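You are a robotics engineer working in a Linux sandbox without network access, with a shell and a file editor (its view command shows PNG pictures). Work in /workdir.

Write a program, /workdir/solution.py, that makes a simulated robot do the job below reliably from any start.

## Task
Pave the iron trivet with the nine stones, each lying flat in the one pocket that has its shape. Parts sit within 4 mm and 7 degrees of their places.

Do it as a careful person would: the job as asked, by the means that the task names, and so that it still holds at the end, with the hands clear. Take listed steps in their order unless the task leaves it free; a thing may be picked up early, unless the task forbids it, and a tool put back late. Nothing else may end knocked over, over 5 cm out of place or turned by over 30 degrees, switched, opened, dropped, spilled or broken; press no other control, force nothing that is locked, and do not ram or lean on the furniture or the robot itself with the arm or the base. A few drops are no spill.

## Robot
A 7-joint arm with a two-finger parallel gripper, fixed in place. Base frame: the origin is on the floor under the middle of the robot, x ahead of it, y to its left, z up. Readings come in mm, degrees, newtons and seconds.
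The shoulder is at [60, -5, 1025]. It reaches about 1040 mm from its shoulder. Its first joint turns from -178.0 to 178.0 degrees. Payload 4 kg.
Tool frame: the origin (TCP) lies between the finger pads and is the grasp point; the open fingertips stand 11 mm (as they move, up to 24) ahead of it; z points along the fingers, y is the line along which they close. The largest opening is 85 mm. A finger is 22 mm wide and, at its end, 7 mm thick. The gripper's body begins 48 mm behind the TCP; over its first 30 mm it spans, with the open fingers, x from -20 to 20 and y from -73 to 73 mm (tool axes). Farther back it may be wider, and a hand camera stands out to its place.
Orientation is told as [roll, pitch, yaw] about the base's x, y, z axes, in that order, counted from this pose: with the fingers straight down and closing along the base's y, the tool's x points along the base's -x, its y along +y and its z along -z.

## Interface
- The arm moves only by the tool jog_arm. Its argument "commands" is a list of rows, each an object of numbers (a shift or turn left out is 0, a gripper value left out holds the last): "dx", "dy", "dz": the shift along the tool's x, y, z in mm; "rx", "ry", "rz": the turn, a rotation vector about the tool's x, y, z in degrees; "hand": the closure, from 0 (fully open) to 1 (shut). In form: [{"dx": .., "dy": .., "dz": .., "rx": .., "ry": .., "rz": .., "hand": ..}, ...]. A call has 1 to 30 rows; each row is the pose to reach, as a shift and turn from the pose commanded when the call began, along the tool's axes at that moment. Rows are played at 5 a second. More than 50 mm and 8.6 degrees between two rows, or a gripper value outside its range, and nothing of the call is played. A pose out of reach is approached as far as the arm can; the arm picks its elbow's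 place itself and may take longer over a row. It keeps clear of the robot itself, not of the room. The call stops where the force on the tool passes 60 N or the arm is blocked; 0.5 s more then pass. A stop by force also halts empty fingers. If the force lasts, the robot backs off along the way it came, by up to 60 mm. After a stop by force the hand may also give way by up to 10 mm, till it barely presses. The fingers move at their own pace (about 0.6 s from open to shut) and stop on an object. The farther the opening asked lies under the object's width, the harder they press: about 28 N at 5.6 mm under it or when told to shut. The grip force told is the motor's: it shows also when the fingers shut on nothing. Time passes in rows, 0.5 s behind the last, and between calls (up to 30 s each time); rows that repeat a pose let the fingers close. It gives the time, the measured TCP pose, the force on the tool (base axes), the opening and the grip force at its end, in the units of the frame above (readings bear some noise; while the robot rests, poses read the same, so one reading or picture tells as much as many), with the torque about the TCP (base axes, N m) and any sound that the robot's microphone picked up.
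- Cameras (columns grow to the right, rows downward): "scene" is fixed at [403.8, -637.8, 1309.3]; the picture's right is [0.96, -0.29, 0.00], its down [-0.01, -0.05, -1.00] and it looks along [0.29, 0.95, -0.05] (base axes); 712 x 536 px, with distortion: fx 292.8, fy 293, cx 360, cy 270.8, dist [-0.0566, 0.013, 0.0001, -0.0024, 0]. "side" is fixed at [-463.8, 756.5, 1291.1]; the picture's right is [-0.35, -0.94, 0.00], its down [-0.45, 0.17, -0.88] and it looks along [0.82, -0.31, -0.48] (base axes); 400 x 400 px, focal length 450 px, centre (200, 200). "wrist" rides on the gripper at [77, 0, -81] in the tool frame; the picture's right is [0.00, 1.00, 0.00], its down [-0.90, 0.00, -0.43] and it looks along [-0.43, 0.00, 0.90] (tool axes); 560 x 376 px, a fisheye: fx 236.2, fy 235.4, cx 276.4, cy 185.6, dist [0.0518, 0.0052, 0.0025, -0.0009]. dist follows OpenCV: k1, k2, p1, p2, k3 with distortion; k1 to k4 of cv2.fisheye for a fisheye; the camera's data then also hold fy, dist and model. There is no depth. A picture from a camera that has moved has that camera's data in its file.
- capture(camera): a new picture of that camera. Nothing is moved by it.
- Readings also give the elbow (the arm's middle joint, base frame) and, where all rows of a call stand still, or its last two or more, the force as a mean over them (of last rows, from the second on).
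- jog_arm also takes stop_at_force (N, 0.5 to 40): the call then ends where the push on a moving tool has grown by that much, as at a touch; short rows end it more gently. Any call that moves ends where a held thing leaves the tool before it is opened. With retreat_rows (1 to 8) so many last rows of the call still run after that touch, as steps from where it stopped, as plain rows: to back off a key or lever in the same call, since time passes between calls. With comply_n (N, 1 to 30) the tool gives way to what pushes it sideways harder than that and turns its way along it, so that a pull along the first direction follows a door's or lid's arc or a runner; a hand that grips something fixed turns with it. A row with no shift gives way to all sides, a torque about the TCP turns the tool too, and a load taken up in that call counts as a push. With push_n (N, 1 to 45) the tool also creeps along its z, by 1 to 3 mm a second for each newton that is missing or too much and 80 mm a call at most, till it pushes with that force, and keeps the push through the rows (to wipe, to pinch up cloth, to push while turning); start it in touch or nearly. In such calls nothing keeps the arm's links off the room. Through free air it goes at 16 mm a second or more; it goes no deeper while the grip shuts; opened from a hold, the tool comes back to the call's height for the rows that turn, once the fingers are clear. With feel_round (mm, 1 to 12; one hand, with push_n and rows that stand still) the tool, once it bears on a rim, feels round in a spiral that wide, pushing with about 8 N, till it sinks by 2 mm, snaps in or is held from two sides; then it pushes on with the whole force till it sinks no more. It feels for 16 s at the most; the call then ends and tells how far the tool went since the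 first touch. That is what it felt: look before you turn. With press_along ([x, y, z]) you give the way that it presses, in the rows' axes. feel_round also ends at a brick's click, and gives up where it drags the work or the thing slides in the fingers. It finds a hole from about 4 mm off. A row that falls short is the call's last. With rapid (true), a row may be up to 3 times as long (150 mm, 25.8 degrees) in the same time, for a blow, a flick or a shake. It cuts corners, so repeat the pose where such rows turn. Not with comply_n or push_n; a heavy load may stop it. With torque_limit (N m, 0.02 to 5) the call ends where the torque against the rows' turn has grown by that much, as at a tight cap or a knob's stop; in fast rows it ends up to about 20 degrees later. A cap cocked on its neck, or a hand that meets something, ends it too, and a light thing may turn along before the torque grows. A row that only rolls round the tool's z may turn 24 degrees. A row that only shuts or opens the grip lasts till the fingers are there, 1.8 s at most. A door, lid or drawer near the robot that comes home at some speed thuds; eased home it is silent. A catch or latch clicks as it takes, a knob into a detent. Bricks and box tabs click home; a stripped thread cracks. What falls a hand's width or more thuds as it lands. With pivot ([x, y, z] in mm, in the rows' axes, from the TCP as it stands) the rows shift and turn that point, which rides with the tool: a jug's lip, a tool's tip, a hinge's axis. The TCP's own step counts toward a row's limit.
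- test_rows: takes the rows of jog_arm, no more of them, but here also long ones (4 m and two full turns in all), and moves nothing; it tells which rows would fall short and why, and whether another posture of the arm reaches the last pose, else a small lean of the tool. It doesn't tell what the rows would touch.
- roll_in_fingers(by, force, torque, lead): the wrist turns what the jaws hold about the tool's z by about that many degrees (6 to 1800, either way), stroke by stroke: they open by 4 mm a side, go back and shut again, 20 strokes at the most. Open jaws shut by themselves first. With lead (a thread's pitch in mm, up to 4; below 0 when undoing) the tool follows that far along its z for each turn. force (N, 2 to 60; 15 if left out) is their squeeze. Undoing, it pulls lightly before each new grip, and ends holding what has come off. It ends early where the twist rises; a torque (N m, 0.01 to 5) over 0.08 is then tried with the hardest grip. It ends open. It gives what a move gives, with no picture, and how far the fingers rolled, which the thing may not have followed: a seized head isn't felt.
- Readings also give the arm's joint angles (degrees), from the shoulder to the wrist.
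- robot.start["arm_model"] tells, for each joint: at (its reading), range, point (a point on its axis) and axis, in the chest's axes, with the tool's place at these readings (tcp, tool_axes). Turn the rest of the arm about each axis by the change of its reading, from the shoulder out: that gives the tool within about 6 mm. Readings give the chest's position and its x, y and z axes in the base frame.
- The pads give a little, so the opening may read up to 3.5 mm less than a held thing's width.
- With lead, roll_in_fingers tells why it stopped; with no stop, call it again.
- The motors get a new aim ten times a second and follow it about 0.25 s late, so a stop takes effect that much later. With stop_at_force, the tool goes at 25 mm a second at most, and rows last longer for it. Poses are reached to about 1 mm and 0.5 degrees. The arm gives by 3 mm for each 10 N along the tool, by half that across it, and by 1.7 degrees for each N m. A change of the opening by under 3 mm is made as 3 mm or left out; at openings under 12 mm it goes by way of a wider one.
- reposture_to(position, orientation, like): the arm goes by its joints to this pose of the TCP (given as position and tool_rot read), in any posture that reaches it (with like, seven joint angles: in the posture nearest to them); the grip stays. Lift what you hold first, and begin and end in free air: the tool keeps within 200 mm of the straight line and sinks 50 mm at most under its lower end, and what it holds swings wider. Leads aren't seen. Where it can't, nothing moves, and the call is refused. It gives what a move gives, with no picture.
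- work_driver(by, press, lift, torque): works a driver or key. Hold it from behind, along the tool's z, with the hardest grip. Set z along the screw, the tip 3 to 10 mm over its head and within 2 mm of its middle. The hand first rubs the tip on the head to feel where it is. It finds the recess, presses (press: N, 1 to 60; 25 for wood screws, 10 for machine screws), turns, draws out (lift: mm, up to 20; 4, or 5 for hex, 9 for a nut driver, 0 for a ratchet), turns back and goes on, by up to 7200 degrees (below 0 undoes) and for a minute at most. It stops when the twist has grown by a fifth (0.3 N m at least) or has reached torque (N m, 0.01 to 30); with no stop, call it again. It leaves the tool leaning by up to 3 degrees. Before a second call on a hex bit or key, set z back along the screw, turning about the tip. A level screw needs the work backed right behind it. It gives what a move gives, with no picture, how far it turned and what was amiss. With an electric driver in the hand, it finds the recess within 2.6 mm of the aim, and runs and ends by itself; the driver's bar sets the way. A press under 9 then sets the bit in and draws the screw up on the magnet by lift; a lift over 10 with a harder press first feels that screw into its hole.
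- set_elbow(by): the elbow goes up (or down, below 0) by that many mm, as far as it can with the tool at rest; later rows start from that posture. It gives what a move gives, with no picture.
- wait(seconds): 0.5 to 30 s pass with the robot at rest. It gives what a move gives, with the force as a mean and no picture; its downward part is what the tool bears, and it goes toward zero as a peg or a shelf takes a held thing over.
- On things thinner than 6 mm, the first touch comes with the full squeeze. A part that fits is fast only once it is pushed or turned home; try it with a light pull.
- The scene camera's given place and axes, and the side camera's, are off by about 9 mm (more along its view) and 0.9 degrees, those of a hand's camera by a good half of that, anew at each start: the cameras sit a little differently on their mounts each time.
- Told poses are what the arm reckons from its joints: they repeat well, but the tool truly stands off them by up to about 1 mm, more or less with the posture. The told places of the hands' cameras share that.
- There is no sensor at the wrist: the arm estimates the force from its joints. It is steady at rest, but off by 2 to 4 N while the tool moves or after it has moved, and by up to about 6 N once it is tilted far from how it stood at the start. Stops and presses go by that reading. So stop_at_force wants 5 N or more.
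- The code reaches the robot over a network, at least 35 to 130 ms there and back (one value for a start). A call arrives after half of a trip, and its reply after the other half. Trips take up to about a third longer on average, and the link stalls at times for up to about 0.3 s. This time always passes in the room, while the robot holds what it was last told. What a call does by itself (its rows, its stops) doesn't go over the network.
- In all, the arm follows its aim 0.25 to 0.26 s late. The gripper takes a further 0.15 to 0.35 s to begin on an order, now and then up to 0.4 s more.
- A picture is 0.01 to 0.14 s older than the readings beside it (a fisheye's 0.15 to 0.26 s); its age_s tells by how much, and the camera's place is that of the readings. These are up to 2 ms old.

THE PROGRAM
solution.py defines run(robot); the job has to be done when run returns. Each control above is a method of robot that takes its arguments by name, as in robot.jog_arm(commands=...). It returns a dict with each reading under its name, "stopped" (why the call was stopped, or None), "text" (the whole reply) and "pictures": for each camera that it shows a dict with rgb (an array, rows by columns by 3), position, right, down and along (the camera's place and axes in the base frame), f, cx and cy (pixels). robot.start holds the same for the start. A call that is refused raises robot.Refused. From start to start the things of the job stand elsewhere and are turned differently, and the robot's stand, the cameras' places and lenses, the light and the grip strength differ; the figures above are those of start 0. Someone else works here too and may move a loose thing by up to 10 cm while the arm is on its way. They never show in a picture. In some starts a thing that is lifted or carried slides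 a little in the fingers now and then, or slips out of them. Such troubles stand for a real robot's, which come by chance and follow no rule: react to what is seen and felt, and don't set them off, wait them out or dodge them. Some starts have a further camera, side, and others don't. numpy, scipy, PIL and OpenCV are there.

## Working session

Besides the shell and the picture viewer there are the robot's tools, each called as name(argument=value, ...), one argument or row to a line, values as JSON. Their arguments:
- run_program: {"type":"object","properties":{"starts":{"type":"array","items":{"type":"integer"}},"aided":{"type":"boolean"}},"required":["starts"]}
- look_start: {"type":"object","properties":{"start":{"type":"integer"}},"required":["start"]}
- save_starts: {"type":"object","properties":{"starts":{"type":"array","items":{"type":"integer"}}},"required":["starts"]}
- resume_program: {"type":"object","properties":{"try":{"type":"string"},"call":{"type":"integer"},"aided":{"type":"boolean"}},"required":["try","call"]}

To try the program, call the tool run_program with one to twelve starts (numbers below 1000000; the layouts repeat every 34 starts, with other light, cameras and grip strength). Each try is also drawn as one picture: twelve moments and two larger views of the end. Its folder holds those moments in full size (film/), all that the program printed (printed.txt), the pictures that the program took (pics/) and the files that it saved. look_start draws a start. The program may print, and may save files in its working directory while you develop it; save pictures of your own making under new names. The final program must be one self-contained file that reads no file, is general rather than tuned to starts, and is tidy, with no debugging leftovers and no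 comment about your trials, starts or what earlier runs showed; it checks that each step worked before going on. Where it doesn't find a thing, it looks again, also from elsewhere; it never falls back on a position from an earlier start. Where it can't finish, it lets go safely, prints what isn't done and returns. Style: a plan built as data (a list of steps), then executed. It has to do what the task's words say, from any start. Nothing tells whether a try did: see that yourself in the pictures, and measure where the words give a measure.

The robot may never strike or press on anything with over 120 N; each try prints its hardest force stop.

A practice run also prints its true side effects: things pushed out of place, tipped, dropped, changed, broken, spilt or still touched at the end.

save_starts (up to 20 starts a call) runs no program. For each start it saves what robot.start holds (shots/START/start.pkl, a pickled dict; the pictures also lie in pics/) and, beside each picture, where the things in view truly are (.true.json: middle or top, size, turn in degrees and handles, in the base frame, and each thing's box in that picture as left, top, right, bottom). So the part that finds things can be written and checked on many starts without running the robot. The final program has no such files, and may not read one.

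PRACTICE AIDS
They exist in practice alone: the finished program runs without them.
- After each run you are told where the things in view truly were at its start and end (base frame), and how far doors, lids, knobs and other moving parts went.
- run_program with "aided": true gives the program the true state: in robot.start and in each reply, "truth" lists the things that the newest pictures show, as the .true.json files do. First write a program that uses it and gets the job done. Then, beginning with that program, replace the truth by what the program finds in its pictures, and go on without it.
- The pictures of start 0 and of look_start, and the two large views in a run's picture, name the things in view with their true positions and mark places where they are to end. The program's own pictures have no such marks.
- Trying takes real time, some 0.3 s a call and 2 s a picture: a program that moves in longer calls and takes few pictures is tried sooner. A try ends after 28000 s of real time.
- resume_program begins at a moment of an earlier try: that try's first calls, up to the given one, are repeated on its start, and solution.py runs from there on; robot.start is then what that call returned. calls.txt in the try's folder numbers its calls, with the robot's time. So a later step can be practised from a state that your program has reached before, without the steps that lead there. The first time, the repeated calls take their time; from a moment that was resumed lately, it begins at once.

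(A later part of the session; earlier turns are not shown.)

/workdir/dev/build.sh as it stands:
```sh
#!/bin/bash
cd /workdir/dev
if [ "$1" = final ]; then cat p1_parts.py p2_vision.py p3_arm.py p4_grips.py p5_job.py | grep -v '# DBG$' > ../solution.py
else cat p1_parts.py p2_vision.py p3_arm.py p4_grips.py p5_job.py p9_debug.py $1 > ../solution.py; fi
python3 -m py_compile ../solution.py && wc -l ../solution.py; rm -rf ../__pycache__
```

```bash
cd /workdir/dev && cat p5_job.py
```

```text
# ---------------------------------------------------------------------------- the job

TABLE_GUESS = 760.0     # a dining table's height, to begin the search with; the true one is measured
SURE = 0.62             # the least agreement of edges that counts as seeing a part
CLEARANCE = 20.0        # under a carried stone
ATTEMPTS = 7            # for each stone


class Setback(Exception):
    """A step did not work out; the plan has to be made anew."""


def viewpoint(spot, height, turn=0.0, lean=12.0, aside=0.0):
    """A tool pose from which the camera, "height" over the spot, sees it clear of the fingers."""
    heading = azimuth(spot) + turn
    tool = tool_pose((0, 0, 0), heading, lean)
    camera = (spot + (0, 0, height) - toward(heading) * height * np.tan(np.radians(13 - lean))
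              + toward(heading + 90) * aside)
    return within_reach(pose_of(camera - apply(tool, CAMERA_ON_TOOL)) @ tool)


def misfit(stone, pose, goal):
    """How far the stone's corners are from where they would be at the goal: sideways, and in height."""
    shifts = apply(inverse(goal) @ pose, stone.bottom) - stone.bottom
    return np.linalg.norm(shifts[:, :2], axis=1).max(), np.abs(shifts[:, 2]).max()


def clusters(points, reach):
    """The points in groups, each point within "reach" of another of its group."""
    groups = []
    for point in points:
        near = [group for group in groups if min(np.linalg.norm(point - other) for other in group) < reach]
        groups = [group for group in groups if not any(group is other for other in near)] + [sum(near, [point])]
    return groups


class Job:
    """What is known of the table, and the steps that a plan is made of."""

    def __init__(self, robot):
        self.robot = robot
        self.arm = Arm(robot)
        self.grips = {stone: grips_of(stone) for stone in STONES}
        self.mount = np.eye(4)
        self.trivet = None      # its pose
        self.trivet_lost = False
        self.calibrated = False
        self.loose = {}         # stone: pose
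        self.seated = {}        # stone: pose in the trivet's frame
        self.last_seen = {}     # stone: position
        self.floors = []        # outlines of tray floor where a stone may be set down
        self.held = None        # the stone in the hand,
        self.in_hand = None     # its pose in the tool frame,
        self.taken_from = None  # and where it lay
        self.inspected = False
        self.setbacks = dict.fromkeys([None, *STONES], 0)

    # ------------------------------------------------------------------------ what lies where

    @property
    def table(self):
        return TABLE_GUESS if self.trivet is None else self.trivet[2, 3] - TRIVET_HEIGHT

    def stones_about(self, but=None):
        poses = {**self.loose, **{stone: self.trivet @ pose for stone, pose in self.seated.items()}}
        return [(stone, pose) for stone, pose in poses.items() if stone is not but]

    def safe_height(self):
        """Over everything that lies about, with room to spare."""
        tops = [apply(pose, stone.top)[:, 2].max() for stone, pose in self.stones_about()]
        return max([self.table + TRIVET_HEIGHT + STONE_HEIGHT - POCKET_DEPTH, *tops]) + CLEARANCE

    def is_seated(self, stone, pose):
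        sideways, height = misfit(stone, pose, self.trivet @ stone.seat)
        return sideways < 3.2 and height < 3.0

    def record(self, stone, pose):
        self.forget(stone)
        self.last_seen[stone] = pose[:3, 3]
        if self.is_seated(stone, pose):
            self.seated[stone] = inverse(self.trivet) @ pose
        else:
            self.loose[stone] = pose

    def forget(self, stone):
        self.loose.pop(stone, None)
        self.seated.pop(stone, None)

    def could_lie(self, stone, pose):
        """Whether a stone can rest so. Empty pockets and flat things that share its outline lie too low."""
        ground = self.table
        if TRIVET.distance(raised(self.trivet, 50), pose[:3, 3] * (1, 1, 0) + (0, 0, self.trivet[2, 3] + 41)) < -8:
            ground += TRIVET_HEIGHT - POCKET_DEPTH
        lowest = apply(pose, stone.bottom)[:, 2].min()
        return ground - 4 < lowest < self.table + 55 and tilt_of(pose) < 50

    # ------------------------------------------------------------------------ moving and looking

    def lowest_point(self, tool):
        points = finger_points(self.arm.opening)
        if self.held:
            points = np.vstack([points, apply(self.in_hand, self.held.skin)])
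        return apply(tool, points)[:, 2].min()

    def above(self, tool):
        return raised(tool, max(0, self.safe_height() - self.lowest_point(tool)))

    def check_hold(self):
        if self.held and not self.arm.gripping:
            self.last_seen[self.held] = apply(self.arm.pose, self.in_hand[:3, 3])
            self.held = None
            raise Setback("the stone slipped out of the fingers")

    def rise(self):
        if self.safe_height() - self.lowest_point(self.arm.aim) > 3:
            self.arm.line(within_reach(self.above(self.arm.aim)), step=12)
            self.check_hold()

    def go(self, goal, opening=None):
        """Rises, and travels to the goal over everything that lies about."""
        self.rise()
        for _ in range(2):
            arrived = self.arm.travel(goal, opening, 28 if self.held else 40)
            self.check_hold()
            if arrived:
                return
        raise Setback("the arm did not get there")

    def look(self):
        return Picture(self.robot.capture(camera="wrist")["pictures"]["wrist"], self.arm.reading, self.mount)

    def look_from(self, *viewpoints):
        pictures = []
        for tool in viewpoints:
            self.go(tool, FULL_OPENING)
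            pictures.append(self.look())
        return pictures

    def fit_stone(self, stone, pictures, guess, spread, reaches=(6, 4, 3, 2, 2)):
        """Fits a stone, leaving out the edges that are sunk in the trivet."""
        showing = TRIVET.distance(self.trivet, apply(guess, stone.wire.points)) > -1.5
        showing |= stone.wire.kind == TOP
        wire = Wire(*(column[showing] for column in stone.wire))
        return fit_wire([(picture, picture.clear) for picture in pictures], wire, guess, spread, reaches)

    def trivet_mask(self, picture):
        clouds = [apply(pose, stone.skin) for stone, pose in self.stones_about()]
        if self.held:
            clouds.append(apply(picture.tool @ self.in_hand, self.held.skin))
        return picture.without(clouds)

    def follow_trivet(self, picture):
        """The trivet's pose in this picture, or None if it is not where it was."""
        fit = fit_wire([(picture, self.trivet_mask(picture))], trivet_wire(self.seated), self.trivet,
                       (3, 3, 0.4, 0.08, 0.08, 1), (5, 3, 2, 2))
        note("  trivet", inverse(self.trivet) @ fit.pose, fit.score, fit.seen)  # DBG
        if fit.score < SURE or fit.seen < 0.05:
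            return None
        self.trivet = pose_of((*fit.pose[:2, 3], self.trivet[2, 3]), (0, 0, bearing(fit.pose[:3, 0])))
        return fit.pose

    def spot_trivet(self, picture, around, half):
        """Searches a picture for the trivet, along with the stones that are seated in it."""
        wire = wire_of(trivet_wire(self.seated),
                       *(edge_run(apply(pose, stone.top)[:, :2], 2.5, TOP, stone.seat[2, 3], -STONE_HEIGHT)
                         for stone, pose in self.seated.items()))
        plane = pose_of((*around[:2], self.table + TRIVET_HEIGHT))
        guesses = match_outlines(picture, [wire], plane, half, 3, 4, 8, picture.clear)[0]
        fits = [fit_wire([(picture, picture.clear)], wire, guess, FLAT_ANY_HEIGHT) for guess in guesses]
        best = max(fits, key=lambda fit: fit.score * min(1, fit.seen / 0.4))
        note("  spot trivet", best.pose, best.score, best.seen, sorted(round(f.score, 2) for f in fits))  # DBG
        return best.pose if best.score > SURE and best.seen > 0.3 else None

    def locate(self, wanted, spot):
        """Looks at a spot from two sides and records the wanted stones that both pictures show."""
        spot = np.array([*spot[:2], self.table + TRAY_FLOOR + STONE_HEIGHT])
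        pictures = self.look_from(*(viewpoint(spot, 225, aside=aside) for aside in (-60, 60)))
        found = []
        for picture in pictures:
            matches = match_outlines(picture, [stone.wire for stone in wanted], pose_of(spot), 170, 2, 6, 5,
                                     picture.clear)
            for stone, guesses in zip(wanted, matches):
                for guess in guesses:
                    fit = self.fit_stone(stone, [picture], guess, (10, 10, 10, 3, 3, 10), (4, 3, 2))
                    if fit.score > 0.45:
                        fit = self.fit_stone(stone, pictures, fit.pose, FREE, (7, 5, 4, 3, 2, 2))
                        if fit.seen > 0.7 and self.could_lie(stone, fit.pose):
                            found.append((fit.score, stone, fit.pose))
        note("  locate", spot, [(s.name, [round(f[0], 2) for f in found if f[1] is s]) for s in wanted])  # DBG
        taken = {}
        for score, stone, pose in sorted(found, key=lambda entry: -entry[0]):
            if score > SURE and stone not in taken and all(gap(pose, other)[0] > 19 for other in taken.values()):
                taken[stone] = pose
        for stone, pose in taken.items():
            flat = self.fit_stone(stone, pictures, levelled(pose), FLAT_ANY_HEIGHT, (3, 2, 2))
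            self.record(stone, flat.pose if tilt_of(pose) < 3.5 else pose)
            note("   found", stone.name, pose, flat.pose, flat.score, stone in self.seated)  # DBG

    def glimpse(self, wanted, spot):
        """Where a picture from high over the spot seems to show the wanted stones."""
        picture, = self.look_from(viewpoint(spot, 370))
        plane = pose_of((*spot[:2], self.table + TRAY_FLOOR + STONE_HEIGHT))
        matches = match_outlines(picture, [stone.wire for stone in wanted], plane, 480, 2, 6, 6, picture.clear)
        places = []
        for stone, guesses in zip(wanted, matches):
            fits = [self.fit_stone(stone, [picture], guess, (10, 10, 0.5, 0.01, 0.01, 10), (3, 2, 2))
                    for guess in guesses]
            fits = [fit for fit in fits if fit.score > SURE and fit.seen > 0.7
                    and np.linalg.norm(fit.pose[:2, 3] - (self.trivet @ stone.seat)[:2, 3]) > 20]
            if fits:
                places.append(max(fits, key=lambda fit: fit.score).pose[:3, 3])
        note("  glimpse", [np.round(p) for p in places])  # DBG
        return places

    # ------------------------------------------------------------------------ choosing grips

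    def pick_opening(self, stone, pose, grip):
        """The opening with which the fingers come down round the stone, and the room that this leaves them."""
        obstacles = self.stones_about(but=stone) + [(TRIVET, raised(self.trivet, -1.5))]
        best = (-np.inf, 0)
        for extra in (18, 12, 8, RELEASE):
            opening = min(grip.width + extra, FULL_OPENING)
            points = apply(pose @ grip.hold, finger_points(opening))
            spare = min(room(points, obstacles), points[:, 2].min() - self.table - TRAY_FLOOR, extra / 2)
            best = max(best, (spare, opening))
        return best[1], best[0]

    def pick_cost(self, stone, pose, grip):
        tool = pose @ grip.hold
        cost = strain(tool, raised(tool, 45))
        if cost < np.inf:
            cost += crowding(self.pick_opening(stone, pose, grip)[1])
        return cost + grip.cost

    def seat_rooms(self, stone, grip):
        """The arm's strain in seating the stone with this grip, and the fingers' room from each other seat."""
        tool = self.trivet @ stone.seat @ grip.hold
        points = apply(stone.seat @ grip.hold, finger_points(grip.width + RELEASE))
        return strain(tool, raised(tool, 40)), [room(points, [(other, other.seat)]) for other in STONES]

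    def options(self, stone):
        """For each grip: the cost of picking, the strain of seating, and the cost of each neighbour's being there."""
        pose = self.loose.get(stone)
        picks = np.array([grip.cost if pose is None else self.pick_cost(stone, pose, grip)
                          for grip in self.grips[stone]])
        strains, rooms = zip(*(self.seat_rooms(stone, grip) for grip in self.grips[stone]))
        return picks, np.array(strains), np.vectorize(crowding)(rooms)

    def best_route(self, stone, options, present):
        """The cheapest (cost, grip, whether to set the stone down and grip it anew) with these stones seated."""
        picks, strains, crowds = options
        seats = strains + crowds[:, [other in present for other in STONES]].max(1, initial=0)
        grips = self.grips[stone]
        direct = picks + seats
        relayed = picks.min() + min(seats + [grip.cost for grip in grips]) + 3 + 0.3 * (len(STONES) - len(present))
        if direct.min() <= relayed:
            return direct.min(), grips[direct.argmin()], False
        return relayed, grips[picks.argmin()], True

    def routes(self, stones):
        """The stones as (stone, grip, regrip), in the order that leaves the fingers the most room."""
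        options = {stone: self.options(stone) for stone in stones}
        on_trivet = {stone for stone in stones if room(apply(self.loose[stone], stone.skin),
                                                       [(TRIVET, raised(self.trivet, 15))]) < 5}
        best = {frozenset(): (0.0, [])}
        for _ in stones:
            longer = {}
            for done, (cost, order) in best.items():
                for stone in (stone for stone in stones if stone not in done):
                    extra, grip, regrip = self.best_route(stone, options[stone], done | set(self.seated))
                    total = cost + min(extra, 1000) + 50 * len(on_trivet - done - {stone})
                    if total < longer.get(done | {stone}, (np.inf,))[0]:
                        longer[done | {stone}] = (total, order + [(stone, grip, regrip)])
            best = longer
        return best[frozenset(stones)][1]

    def resting_place(self, stone):
        """A free place on a tray for the held stone from which it can be gripped well for its pocket."""
        hold = inverse(self.in_hand)
        others = self.stones_about() + [(TRIVET, raised(self.trivet, 15))]
        height = self.table + TRAY_FLOOR + STONE_HEIGHT
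        _, strains, crowds = self.options(stone)
        seats = (strains + crowds[:, [other in self.seated for other in STONES]].max(1, initial=0)
                 + [grip.cost for grip in self.grips[stone]])
        onward = [(seats[i], self.grips[stone][i]) for i in np.argsort(seats)[:6]]

        def free(points):
            return min(room(points, others), 30)

        spots = [(np.array([x, y, height]), floor) for floor in self.floors
                 for x in np.arange(floor[:, 0].min(), floor[:, 0].max(), 15)
< truncated lines 292-332 >
...trivet_lost = levelled(raised(pose, height - pose[2, 3])), False
                return
        raise Setback("the trivet was not found")

    def calibrate_camera(self):
        """Measures how the camera sits on the hand, from views of the trivet with the hand turned and leaning."""
        sightings = []
        middle = self.trivet[:3, 3]
        for turn, lean in ((0, 8), (80, -12), (80, 33), (-80, 33), (-80, -12)):
            picture, = self.look_from(viewpoint(middle, 195, turn, lean))
            pose = self.spot_trivet(picture, middle, 120)
            if pose is not None:
                sightings.append((picture, pose))
        if len(sightings) >= 4:
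            mount, trivet, miss = calibrate(sightings, trivet_wire())
            note("  calibrated", mount[:3, 3], turn_of(mount), trivet, miss)  # DBG
            if miss < 0.9:
                self.mount, self.trivet, self.calibrated = mount, levelled(trivet), True
                return
        self.find_trivet()
        raise Setback("the views of the trivet do not agree")

    def find_stones(self, stones):
        """Looks where the stones were last seen, then over the whole table, then closely place by place."""
        def missing():
            return [stone for stone in stones if stone not in self.loose and stone not in self.seated]

        def visit(places):
            for group in sorted(clusters(places, 135), key=lambda group: azimuth(group[0])):
                if missing():
                    self.locate(missing(), (np.min(group, 0) + np.max(group, 0)) / 2)

        def beside_trivet(aside, beyond=0):
            return self.trivet[:3, 3] + aside * toward(side + 90) + beyond * toward(side)

        side = azimuth(self.trivet[:3, 3])
        visit([self.last_seen[stone] for stone in missing() if stone in self.last_seen])
        for aside in (0, 300, -300):
            if missing():
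                visit(self.glimpse(missing(), beside_trivet(aside)))
        for beyond in (0, 150, -120):
            visit([beside_trivet(aside, beyond) for aside in (-400, -200, 0, 200, 400)])
        if not self.floors:
            self.note_floors()
        for stone in missing():
            self.setbacks[stone] += 2
        if missing():
            raise Setback("not found: " + ", ".join(stone.name for stone in missing()))

    def note_floors(self):
        """What lies between the stones of one tray is that tray's floor."""
        for group in clusters([pose[:3, 3] for pose in self.loose.values()], 135):
            corners = [apply(pose, stone.top)[:, :2] for stone, pose in self.loose.items()
                       if any(np.array_equal(pose[:3, 3], point) for point in group)]
            self.floors.append(cv2.convexHull(np.vstack(corners).astype(np.float32))[:, 0])

    def inspect(self):
        """Measures every seated stone from three sides."""
        middle = self.trivet[:3, 3]
        pictures = self.look_from(*(viewpoint(middle, 200, lean=lean, aside=aside)
                                    for lean, aside in ((5, -75), (22, 0), (5, 75))))
        if self.follow_trivet(pictures[1]) is None:
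            self.find_trivet()
            raise Setback("the trivet has been moved")
        for stone in list(self.seated):
            fit = self.fit_stone(stone, pictures, self.trivet @ stone.seat, FREE)
            note("  inspect", stone.name, inverse(self.trivet @ stone.seat) @ fit.pose, fit.score, misfit(stone, fit.pose, self.trivet @ stone.seat))  # DBG
            if fit.score < SURE or not self.is_seated(stone, fit.pose):
                self.forget(stone)
                self.setbacks[stone] += 1
        self.inspected = True

    # ------------------------------------------------------------------------ steps that handle a stone

    def pick(self, stone, grip):
        expected = self.loose[stone]
        if self.pick_cost(stone, expected, grip) == np.inf:
            raise Setback("the fingers cannot get at the stone")
        opening, _ = self.pick_opening(stone, expected, grip)
        self.go(within_reach(self.above(expected @ grip.hold)), opening)
        fit = self.fit_stone(stone, [self.look()], expected, FLAT)
        note("  before pick", inverse(expected) @ fit.pose, fit.score, fit.seen, opening)  # DBG
        if fit.score < SURE or fit.seen < 0.5 or misfit(stone, fit.pose, expected)[0] > 6:
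            self.forget(stone)
            raise Setback("the stone is not where it was")

        grasp = fit.pose @ grip.hold
        self.forget(stone)
        self.arm.line(raised(grasp, GRIP_DEPTH + 7))
        if not self.arm.feel(grasp, 3) and gap(self.arm.pose, grasp)[0] > 2.5:
            raise Setback("the fingers met something on the way down")
        self.arm.set_fingers(0)
        note("  grip", grip.width, self.arm.opening, self.arm.reading["grip_force"], inverse(grasp) @ self.arm.pose)  # DBG
        if not self.arm.gripping or abs(self.arm.opening - grip.width) > 7:
            self.arm.set_fingers(opening)
            raise Setback("the fingers did not close on the stone")
        self.held, self.taken_from = stone, fit.pose
        self.in_hand = inverse(self.arm.pose) @ fit.pose
        self.inspected = False
        self.rise()
        self.see_in_hand(self.look())

    def see_in_hand(self, picture):
        """Measures how the stone sits in the fingers; if it has slid or swung, searches for it."""
        stone, expected = self.held, picture.tool @ self.in_hand
        fit = self.fit_stone(stone, [picture], expected, (3, 3, 1, 2, 2, 3), (8, 5, 3, 2, 2))
        if fit.score < 0.8:
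            pads = pose_of((0, 0, tip_length(picture.opening) - 4))
            guesses = [picture.tool @ pads @ pose_of((slide, 0, sink), (0, swing, 0)) @ inverse(pads) @ self.in_hand
                       for slide in (0, -6, 6, -12, 12) for sink in (0, 5) for swing in (0, -10, 10, -22, 22, -36, 36)]
            fits = [self.fit_stone(stone, [picture], guess, (5, 5, 5, 6, 6, 6), (8, 5, 3, 2)) for guess in guesses]
            best = max(fits, key=lambda other: other.score * min(1, other.seen / 0.6))
            if best.score > fit.score + 0.05:
                fit = self.fit_stone(stone, [picture], best.pose, (3, 3, 3, 4, 4, 4), (3, 2, 2))
        note("  in hand", inverse(expected) @ fit.pose, fit.score, fit.seen, picture.opening)  # DBG
        if fit.score < 0.5:
            self.arm.reading = self.robot.wait(seconds=0.5)
            self.check_hold()
            raise Setback("the stone cannot be made out in the fingers")
        self.in_hand = inverse(picture.tool) @ fit.pose

    def aim_at_pocket(self, stone):
        """Looks at the held stone and the trivet together; gives the stone's seat and the tool's pose for it."""
        picture = self.look()
        self.see_in_hand(picture)
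        trivet = self.follow_trivet(picture)
        if trivet is None:
            self.refind_trivet()
            return None
        seat = trivet @ stone.seat
        tool = seat @ inverse(self.in_hand)
        fingers = apply(tool, finger_points(self.arm.opening + RELEASE + 1))
        note("  aim", strain(tool), room(fingers, self.stones_about()), fingers[:, 2].min() - trivet[2, 3])  # DBG
        if posture(tool)[0] > STRETCH_LIMIT + 5 or posture(tool)[1] < BEND_LIMIT - 8:
            raise Setback("the pocket is out of reach with this grip")
        if room(fingers, self.stones_about()) < -1.5 or fingers[:, 2].min() < trivet[2, 3] - 6:
            raise Setback("the fingers have no room with this grip")
        if room(apply(raised(seat, 5), stone.skin), self.stones_about()) < 0:
            raise Setback("another stone lies over the pocket")
        return seat, tool

    def refind_trivet(self):
        """With a stone in the hand, looks for a trivet that has been moved."""
        self.go(within_reach(raised(self.arm.aim, 130)))
        pose = self.spot_trivet(self.look(), self.trivet[:3, 3], 200)
        if pose is None:
            self.trivet_lost = True
            raise Setback("the trivet is not where it was")
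        self.trivet = levelled(raised(pose, self.trivet[2, 3] - pose[2, 3]))

    def carry(self, stone):
        """Brings the stone over its pocket, turned to fit."""
        for _ in range(3):
            self.go(within_reach(self.above(self.trivet @ stone.seat @ inverse(self.in_hand))))
            if self.aim_at_pocket(stone):
                return
        raise Setback("the trivet cannot be made out")

    def insert(self, stone):
        """Lines the stone up just over the rim and lowers it by feel, until it is seen to be in the pocket."""
        hover = POCKET_DEPTH + 3
        for _ in range(5):
            self.arm.line(raised(self.trivet @ stone.seat @ inverse(self.in_hand), hover), step=8)
            self.check_hold()
            aimed = self.aim_at_pocket(stone)
            if aimed is None:
                self.carry(stone)
                continue
            seat, tool = aimed
            if misfit(stone, self.arm.pose @ self.in_hand, raised(seat, hover))[0] > 2.5:
                continue
            for _ in range(3):
                note("  line up", misfit(stone, self.arm.pose @ self.in_hand, raised(seat, hover)))  # DBG
                if misfit(stone, self.arm.pose @ self.in_hand, seat)[0] < 0.5:
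                    break
                self.arm.line(raised(tool, hover - 1))
            over_ribs = self.trivet[2, 3] + 0.5 - apply(tool, finger_points(self.arm.opening))[:, 2].min()
            self.arm.feel(raised(tool, max(over_ribs, -0.5)), 1.2, 6)
            self.check_hold()
            note("  down", inverse(seat) @ self.arm.pose @ self.in_hand, self.arm.reading["contact_force"], self.arm.reading["stopped"])  # DBG
            self.see_in_hand(self.look())
            pose = self.arm.pose @ self.in_hand
            highest = apply(inverse(seat) @ pose, stone.top)[:, 2].max()
            note("  in pocket", inverse(seat) @ pose, highest, misfit(stone, pose, seat))  # DBG
            if highest < POCKET_DEPTH - 3 and misfit(stone, pose, seat)[0] < 3:
                return
            self.arm.line(raised(self.arm.aim, hover), step=6)
            self.check_hold()
            self.see_in_hand(self.look())
        raise Setback("the stone does not go into its pocket")

    def let_go(self, extra):
        """Opens the fingers a little and rises; tells where the stone was left."""
        stone, pose = self.held, self.arm.pose @ self.in_hand
        self.held = None
        self.last_seen[stone] = pose[:3, 3]
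        for more in (1, 4, 10):
            self.arm.set_fingers(min(FULL_OPENING, self.arm.opening + extra + more))
            if self.arm.reading["grip_force"] < 3:
                break
        note("  let go", self.arm.opening, self.arm.reading["grip_force"])  # DBG
        self.arm.line(raised(self.arm.aim, GRIP_DEPTH + 4), step=6)
        self.rise()
        return pose

    def release(self, stone):
        self.let_go(RELEASE)
        seat = self.trivet @ stone.seat
        fit = self.fit_stone(stone, [self.look()], seat, (3, 3, 0.3, 0.3, 0.3, 3))
        note("  released", inverse(seat) @ fit.pose, fit.score, fit.seen)  # DBG
        if fit.score < 0.7 or not self.is_seated(stone, fit.pose):
            raise Setback("the stone does not seem to lie flat in its pocket")
        self.record(stone, fit.pose)

    def set_down(self, stone):
        """Lays the held stone on a tray, to be gripped anew."""
        place = self.resting_place(stone)
        self.go(within_reach(self.above(place @ inverse(self.in_hand))))
        tool = within_reach(place @ inverse(self.in_hand))
        self.arm.line(raised(tool, 28))
        self.arm.feel(raised(tool, -2), 2.5, 6)
        self.check_hold()
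        self.let_go(10)

    # ------------------------------------------------------------------------ safety

    def free_hand(self):
        """Puts down whatever the hand holds: on a tray if the arm gets there, else gently where it is."""
        try:
            if self.held:
                self.set_down(self.held)
        except (Setback, self.robot.Refused):
            if self.held:
                drop = self.lowest_point(self.arm.aim) - self.table
                self.arm.feel(raised(self.arm.aim, -drop), 3, 6)
                self.let_go(10)

    def withdraw(self):
        self.free_hand()
        self.rise()
        self.arm.line(within_reach(raised(self.arm.aim, max(0, self.table + 200 - self.arm.pose[2, 3]))), step=30)


def crowding(spare):
    """The cost of having only so much room beside the fingers."""
    return np.inf if spare < -1.2 else 0.5 * max(0.0, 2.5 - spare) ** 2


# ---------------------------------------------------------------------------- the plan

# "stone" is the one that a setback in this step counts against.
Step = namedtuple("Step", "action arguments stone")


def make_plan(job):
    """The steps that lead on from what is known now; empty when nothing is left to do."""
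    plan = []
    if not job.arm.in_posture() or job.trivet is None:
        plan.append(Step(job.take_posture, (), None))
    if job.trivet is None or job.trivet_lost:
        plan.append(Step(job.find_trivet, (), None))
    if not job.calibrated:
        plan.append(Step(job.calibrate_camera, (), None))
    wanted = [stone for stone in STONES if stone not in job.seated and job.setbacks[stone] < ATTEMPTS]
    unknown = [stone for stone in wanted if stone not in job.loose]
    if unknown:
        plan.append(Step(job.find_stones, (unknown,), None))
    if plan:
        return plan

    for stone, grip, regrip in job.routes(wanted):
        plan.append(Step(job.pick, (stone, grip), stone))
        if regrip:
            return plan + [Step(job.set_down, (stone,), stone)]
        plan += [Step(action, (stone,), stone) for action in (job.carry, job.insert, job.release)]
    if plan or not job.inspected:
        plan.append(Step(job.inspect, (), None))
    return plan


def execute(job, plan):
    """Carries out the steps up to the first setback, which leaves the hand empty."""
    for step in plan:
        note(step.action.__name__, step.stone.name if step.stone else "", job.arm.reading["clock"], job.arm.reading["joint angles"], *([g.width, g.cost, tilt_of(g.hold @ TOOL_DOWN)] for g in step.arguments if isinstance(g, Grip)))  # DBG
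        try:
            step.action(*step.arguments)
        except (Setback, job.robot.Refused) as setback:
            print(f"{step.stone.name if step.stone else step.action.__name__}: {setback}")
            job.setbacks[step.stone] += 1
            job.free_hand()
            return


def run(robot):
    job = Job(robot)
    for _ in range(80):
        plan = make_plan(job)
        if not plan or job.setbacks[None] > ATTEMPTS:
            break
        execute(job, plan)
    job.withdraw()
    left = [stone.name for stone in STONES if stone not in job.seated]
    print("Not in their pockets: " + ", ".join(left) if left else "All nine stones lie in their pockets.")
```

```bash
cd /workdir/dev && sed -n 286,336p p5_job.py; sed -i 's/camera = (spot + (0, 0, height) - toward(heading)/camera = (spot + (0, 0, height) + toward(heading)/' p5_job.py; sed -n 12,22p p5_job.py; ./build.sh
```

```text
        def free(points):
            return min(room(points, others), 30)

        spots = [(np.array([x, y, height]), floor) for floor in self.floors
                 for x in np.arange(floor[:, 0].min(), floor[:, 0].max(), 15)
                 for y in np.arange(floor[:, 1].min(), floor[:, 1].max(), 15)]
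        ring = np.array([38 * toward(angle) for angle in range(0, 360, 30)]) - (0, 0, 5)
        spots.sort(key=lambda entry: abs(distance_out(entry[0]) - 570) / 30 - free(entry[0] + ring)
                   - 3 * min(0, cv2.pointPolygonTest(entry[1], tuple(entry[0][:2]), True) - 33))
        best = (np.inf, self.taken_from)
        for spot, _ in spots[:5]:
            for angle in range(0, 360, 15):
                pose = pose_of(spot, (0, 0, angle))
                cost = strain(pose @ hold, raised(pose @ hold, 45))
                if cost < np.inf:
                    points = np.vstack([apply(pose, stone.skin), apply(pose @ hold, finger_points(self.arm.opening + 10))])
                    cost += 2 * crowding(free(points) - 4)
                    cost += min(100, *(seat + strain(pose @ grip.hold, raised(pose @ grip.hold, 45))
                                       for seat, grip in onward))
                    if cost < best[0]:
                        best = (cost, pose)
        note("  resting place", best[0], best[1])  # DBG
        return best[1]

    # ------------------------------------------------------------------------ steps that look

    def take_posture(self):
        side = azimuth(self.arm.pose[:3, 3] if self.trivet is None else self.trivet[:3, 3])
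        self.rise()
        if self.arm.pose[2, 3] < self.table + 220:
            self.arm.line(within_reach(raised(self.arm.aim, self.table + 240 - self.arm.pose[2, 3])), step=30)
        self.arm.take_posture(tool_pose(SHOULDER + 430 * toward(side) + (0, 0, 50), side, 12))
        if not self.arm.in_posture():
            raise Setback("the arm is not in its working posture")

    def find_trivet(self):
        """Searches the table from above, then looks again from right over what was found."""
        side = azimuth(self.arm.pose[:3, 3] if self.trivet is None else self.trivet[:3, 3])
        for turn in (0, 35, -35, 70, -70, 105):
            spot = (SHOULDER + 560 * toward(np.clip(side + turn, -60, 125))) * (1, 1, 0) + (0, 0, self.table)
            pose = self.spot_trivet(*self.look_from(viewpoint(spot, 380)), spot, 480)
            if pose is not None:
                pose = self.spot_trivet(*self.look_from(viewpoint(pose[:3, 3], 250)), pose[:3, 3], 150)
            if pose is not None:
                height = self.trivet[2, 3] if self.calibrated else pose[2, 3]
                self.trivet, self.trivet_lost = levelled(raised(pose, height - pose[2, 3])), False
                return
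        raise Setback("the trivet was not found")

    def calibrate_camera(self):

def viewpoint(spot, height, turn=0.0, lean=12.0, aside=0.0):
    """A tool pose from which the camera, "height" over the spot, sees it clear of the fingers."""
    heading = azimuth(spot) + turn
    tool = tool_pose((0, 0, 0), heading, lean)
    camera = (spot + (0, 0, height) + toward(heading) * height * np.tan(np.radians(13 - lean))
              + toward(heading + 90) * aside)
    return within_reach(pose_of(camera - apply(tool, CAMERA_ON_TOOL)) @ tool)


def misfit(stone, pose, goal):
1332 ../solution.py
```

run_program(
  starts=[0],
)

```text
start 0: the program ran to its end; ended at 350 s after 218 calls; force stops 0; side effects: none; picture: runs/007_start0/film.png
truly, at the start (base frame, mm): iron trivet middle [434.0, 521.0, 769.0], turned -46.0 degrees; beige stone middle [274.0, 665.0, 775.0], turned -3.0 degrees; grey stone middle [193.0, 598.0, 775.0], turned 96.0 degrees; brown stone middle [172.0, 694.0, 775.0], turned 104.0 degrees; brown stone middle [76.0, 733.0, 775.0], turned -5.0 degrees; beige stone middle [147.0, 803.0, 775.0], turned -4.0 degrees; grey stone middle [624.0, 158.0, 775.0], turned -77.0 degrees; grey stone middle [540.0, 247.0, 775.0], turned 179.0 degrees; brown stone middle [616.0, 311.0, 775.0], turned 54.0 degrees; beige stone middle [699.0, 226.0, 775.0], turned 114.0 degrees; beech stone tray middle [621.0, 236.0, 766.0], turned -46.0 degrees
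truly, at the end (base frame, mm): iron trivet middle [434.0, 521.0, 769.0], turned -46.0 degrees; beige stone middle [352.0, 534.0, 779.0], turned -46.0 degrees; grey stone middle [378.0, 483.0, 779.0], turned -46.0 degrees; brown stone middle [430.0, 440.0, 779.0], turned -46.0 degrees; brown stone middle [402.0, 566.0, 779.0], turned -46.0 degrees; beige stone middle [419.0, 522.0, 779.0], turned -46.0 degrees; grey stone middle [473.0, 481.0, 779.0], turned -46.0 degrees; grey stone middle [431.0, 605.0, 779.0], turned -47.0 degrees; brown stone middle [471.0, 568.0, 779.0], turned -46.0 degrees; beige stone middle [517.0, 525.0, 779.0], turned -47.0 degrees; lighter safety catch middle [589.0, 626.0, 789.0], slid to 0.0 (shut 0.0, open 14.0); walnut stone tray middle [173.0, 699.0, 766.0], turned -49.0 degrees; long candle lighter middle [616.0, 684.0, 772.0], turned -25.0 degrees; lighter button middle [607.0, 664.0, 789.0], slid to -0.0 (shut 0.0, open 3.0); brass candle snuffer middle [511.0, 784.0, 782.0], turned 127.0 degrees; yellow duster middle [326.0, 834.0, 763.0], its own corners [[417.0, 850.0, 761.0], [413.0, 854.0, 763.0], [411.0, 851.0, 764.0], [412.0, 846.0, 766.0]], 27% lying open
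truly, parts that move: lighter safety catch slides from 0 (shut) to 14 (open) mm: 0 at the start, 0 to 0 on the way, 0 at the end; lighter button slides from 0 (shut) to 3 (open) mm: -0 at the start, -0 to -0 on the way, -0 at the end; test key slides from 0 (shut) to 3 (open) mm: -0 at the start, -0 to -0 on the way, -0 at the end
ow 11: the force on the tool changed by as much as was asked; the commanded pose now lies on the row's line, as far along as the tool got
  [pic 62]
  in hand <-0.05 0.99 1.20 | 1.24 0.46 -0.55> 0.98 0.72 63.20
  in pocket <-0.60 0.08 1.45 | 1.51 0.59 -0.54> 2.21 [1.32 2.22]
release grey trapezium 303.50 [68.20 49.60 21.60 80.40 -20.50 52.40 -17.20]
  let go 68.30 0.10
  [pic 63]
  released <-0.75 0.67 0.17 | 0.27 0.14 0.08> 0.97 1.00
pick brown corner 309.20 [68.40 47.60 22.10 79.20 -19.50 55.50 -17.90] [52.08 0.45 8.00]
  [pic 64]
  before pick <-1.09 -0.39 -0.00 | 0.00 -0.00 -0.27> 0.84 1.15 70.08
  grip 52.08 52.10 27.50 <-0.16 0.05 -0.03 | -0.09 -0.10 -0.04>
  [pic 65]
  in hand <-1.26 -0.11 -1.48 | -0.38 -1.11 0.19> 0.94 0.87 52.10
carry brown corner 320.30 [78.80 62.20 0.00 41.40 -4.80 69.90 37.10]
  [pic 66]
  in hand <-0.22 -0.73 -0.47 | -0.72 1.34 0.24> 0.92 0.87 52.10
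  trivet <-0.51 -0.62 0.17 | 0.01 -0.01 0.03> 0.98 0.20
  aim 0.00 3.89 4.00
insert brown corner 326.50 [72.90 50.40 39.70 77.30 -26.60 61.00 -67.50]
  [pic 67]
  in hand <0.25 0.24 0.54 | 0.27 -0.02 -0.16> 0.94 0.87 52.10
  trivet <-0.03 0.06 0.52 | 0.01 -0.01 0.04> 0.97 0.16
  aim 0.00 4.11 3.64
  line up [0.60 0.33]
  line up [0.52 0.53]
  line up [0.39 0.73]
  down <0.14 -0.14 -0.32 | 0.04 0.28 0.22> [0.60 1.20 -0.50] None
  [pic 68]
  in hand <0.57 -0.23 0.37 | 0.05 -0.28 -0.14> 0.97 0.70 52.10
  in pocket <0.71 -0.36 0.04 | 0.09 0.01 0.07> 0.09 [0.83 0.09]
release brown corner 334.10 [73.60 53.40 38.70 80.10 -27.50 55.00 -67.70]
  let go 57.20 0.00
  [pic 69]
  released <0.65 -0.38 0.00 | -0.11 -0.05 -0.06> 0.97 1.00
inspect  339.70 [74.20 51.30 39.80 79.00 -25.80 57.80 -68.60]
  [pic 70]
  [pic 71]
  [pic 72]
  trivet <1.07 1.28 0.20 | 0.03 -0.03 -0.16> 0.99 0.92
  inspect grey corner <-0.50 1.17 1.14 | -0.49 -1.50 -0.41> 0.88 [1.16 1.98]
  inspect brown shield <0.66 -0.08 1.49 | -1.98 -0.04 -0.24> 0.85 [1.15 2.49]
  inspect brown wedge <-1.17 0.83 0.86 | -1.96 -0.20 0.15> 0.89 [1.18 1.74]
  inspect beige long <-1.21 1.36 1.17 | 0.52 -1.17 -0.02> 0.96 [1.75 1.76]
  inspect beige centre <-1.41 -0.11 1.36 | 0.03 -0.41 -0.06> 0.89 [1.30 1.52]
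  inspect beige corner <-0.42 -0.11 1.04 | -1.01 0.58 0.17> 0.81 [0.89 1.69]
  inspect grey block <-0.10 1.05 1.03 | 0.31 0.96 0.07> 0.87 [1.28 1.65]
  inspect grey trapezium <-0.94 0.93 1.39 | 1.64 -0.92 0.35> 0.92 [1.79 2.24]
  inspect brown corner <0.85 -0.46 1.04 | 0.70 1.41 0.03> 0.89 [0.44 2.00]
All nine stones lie in their pockets.
```

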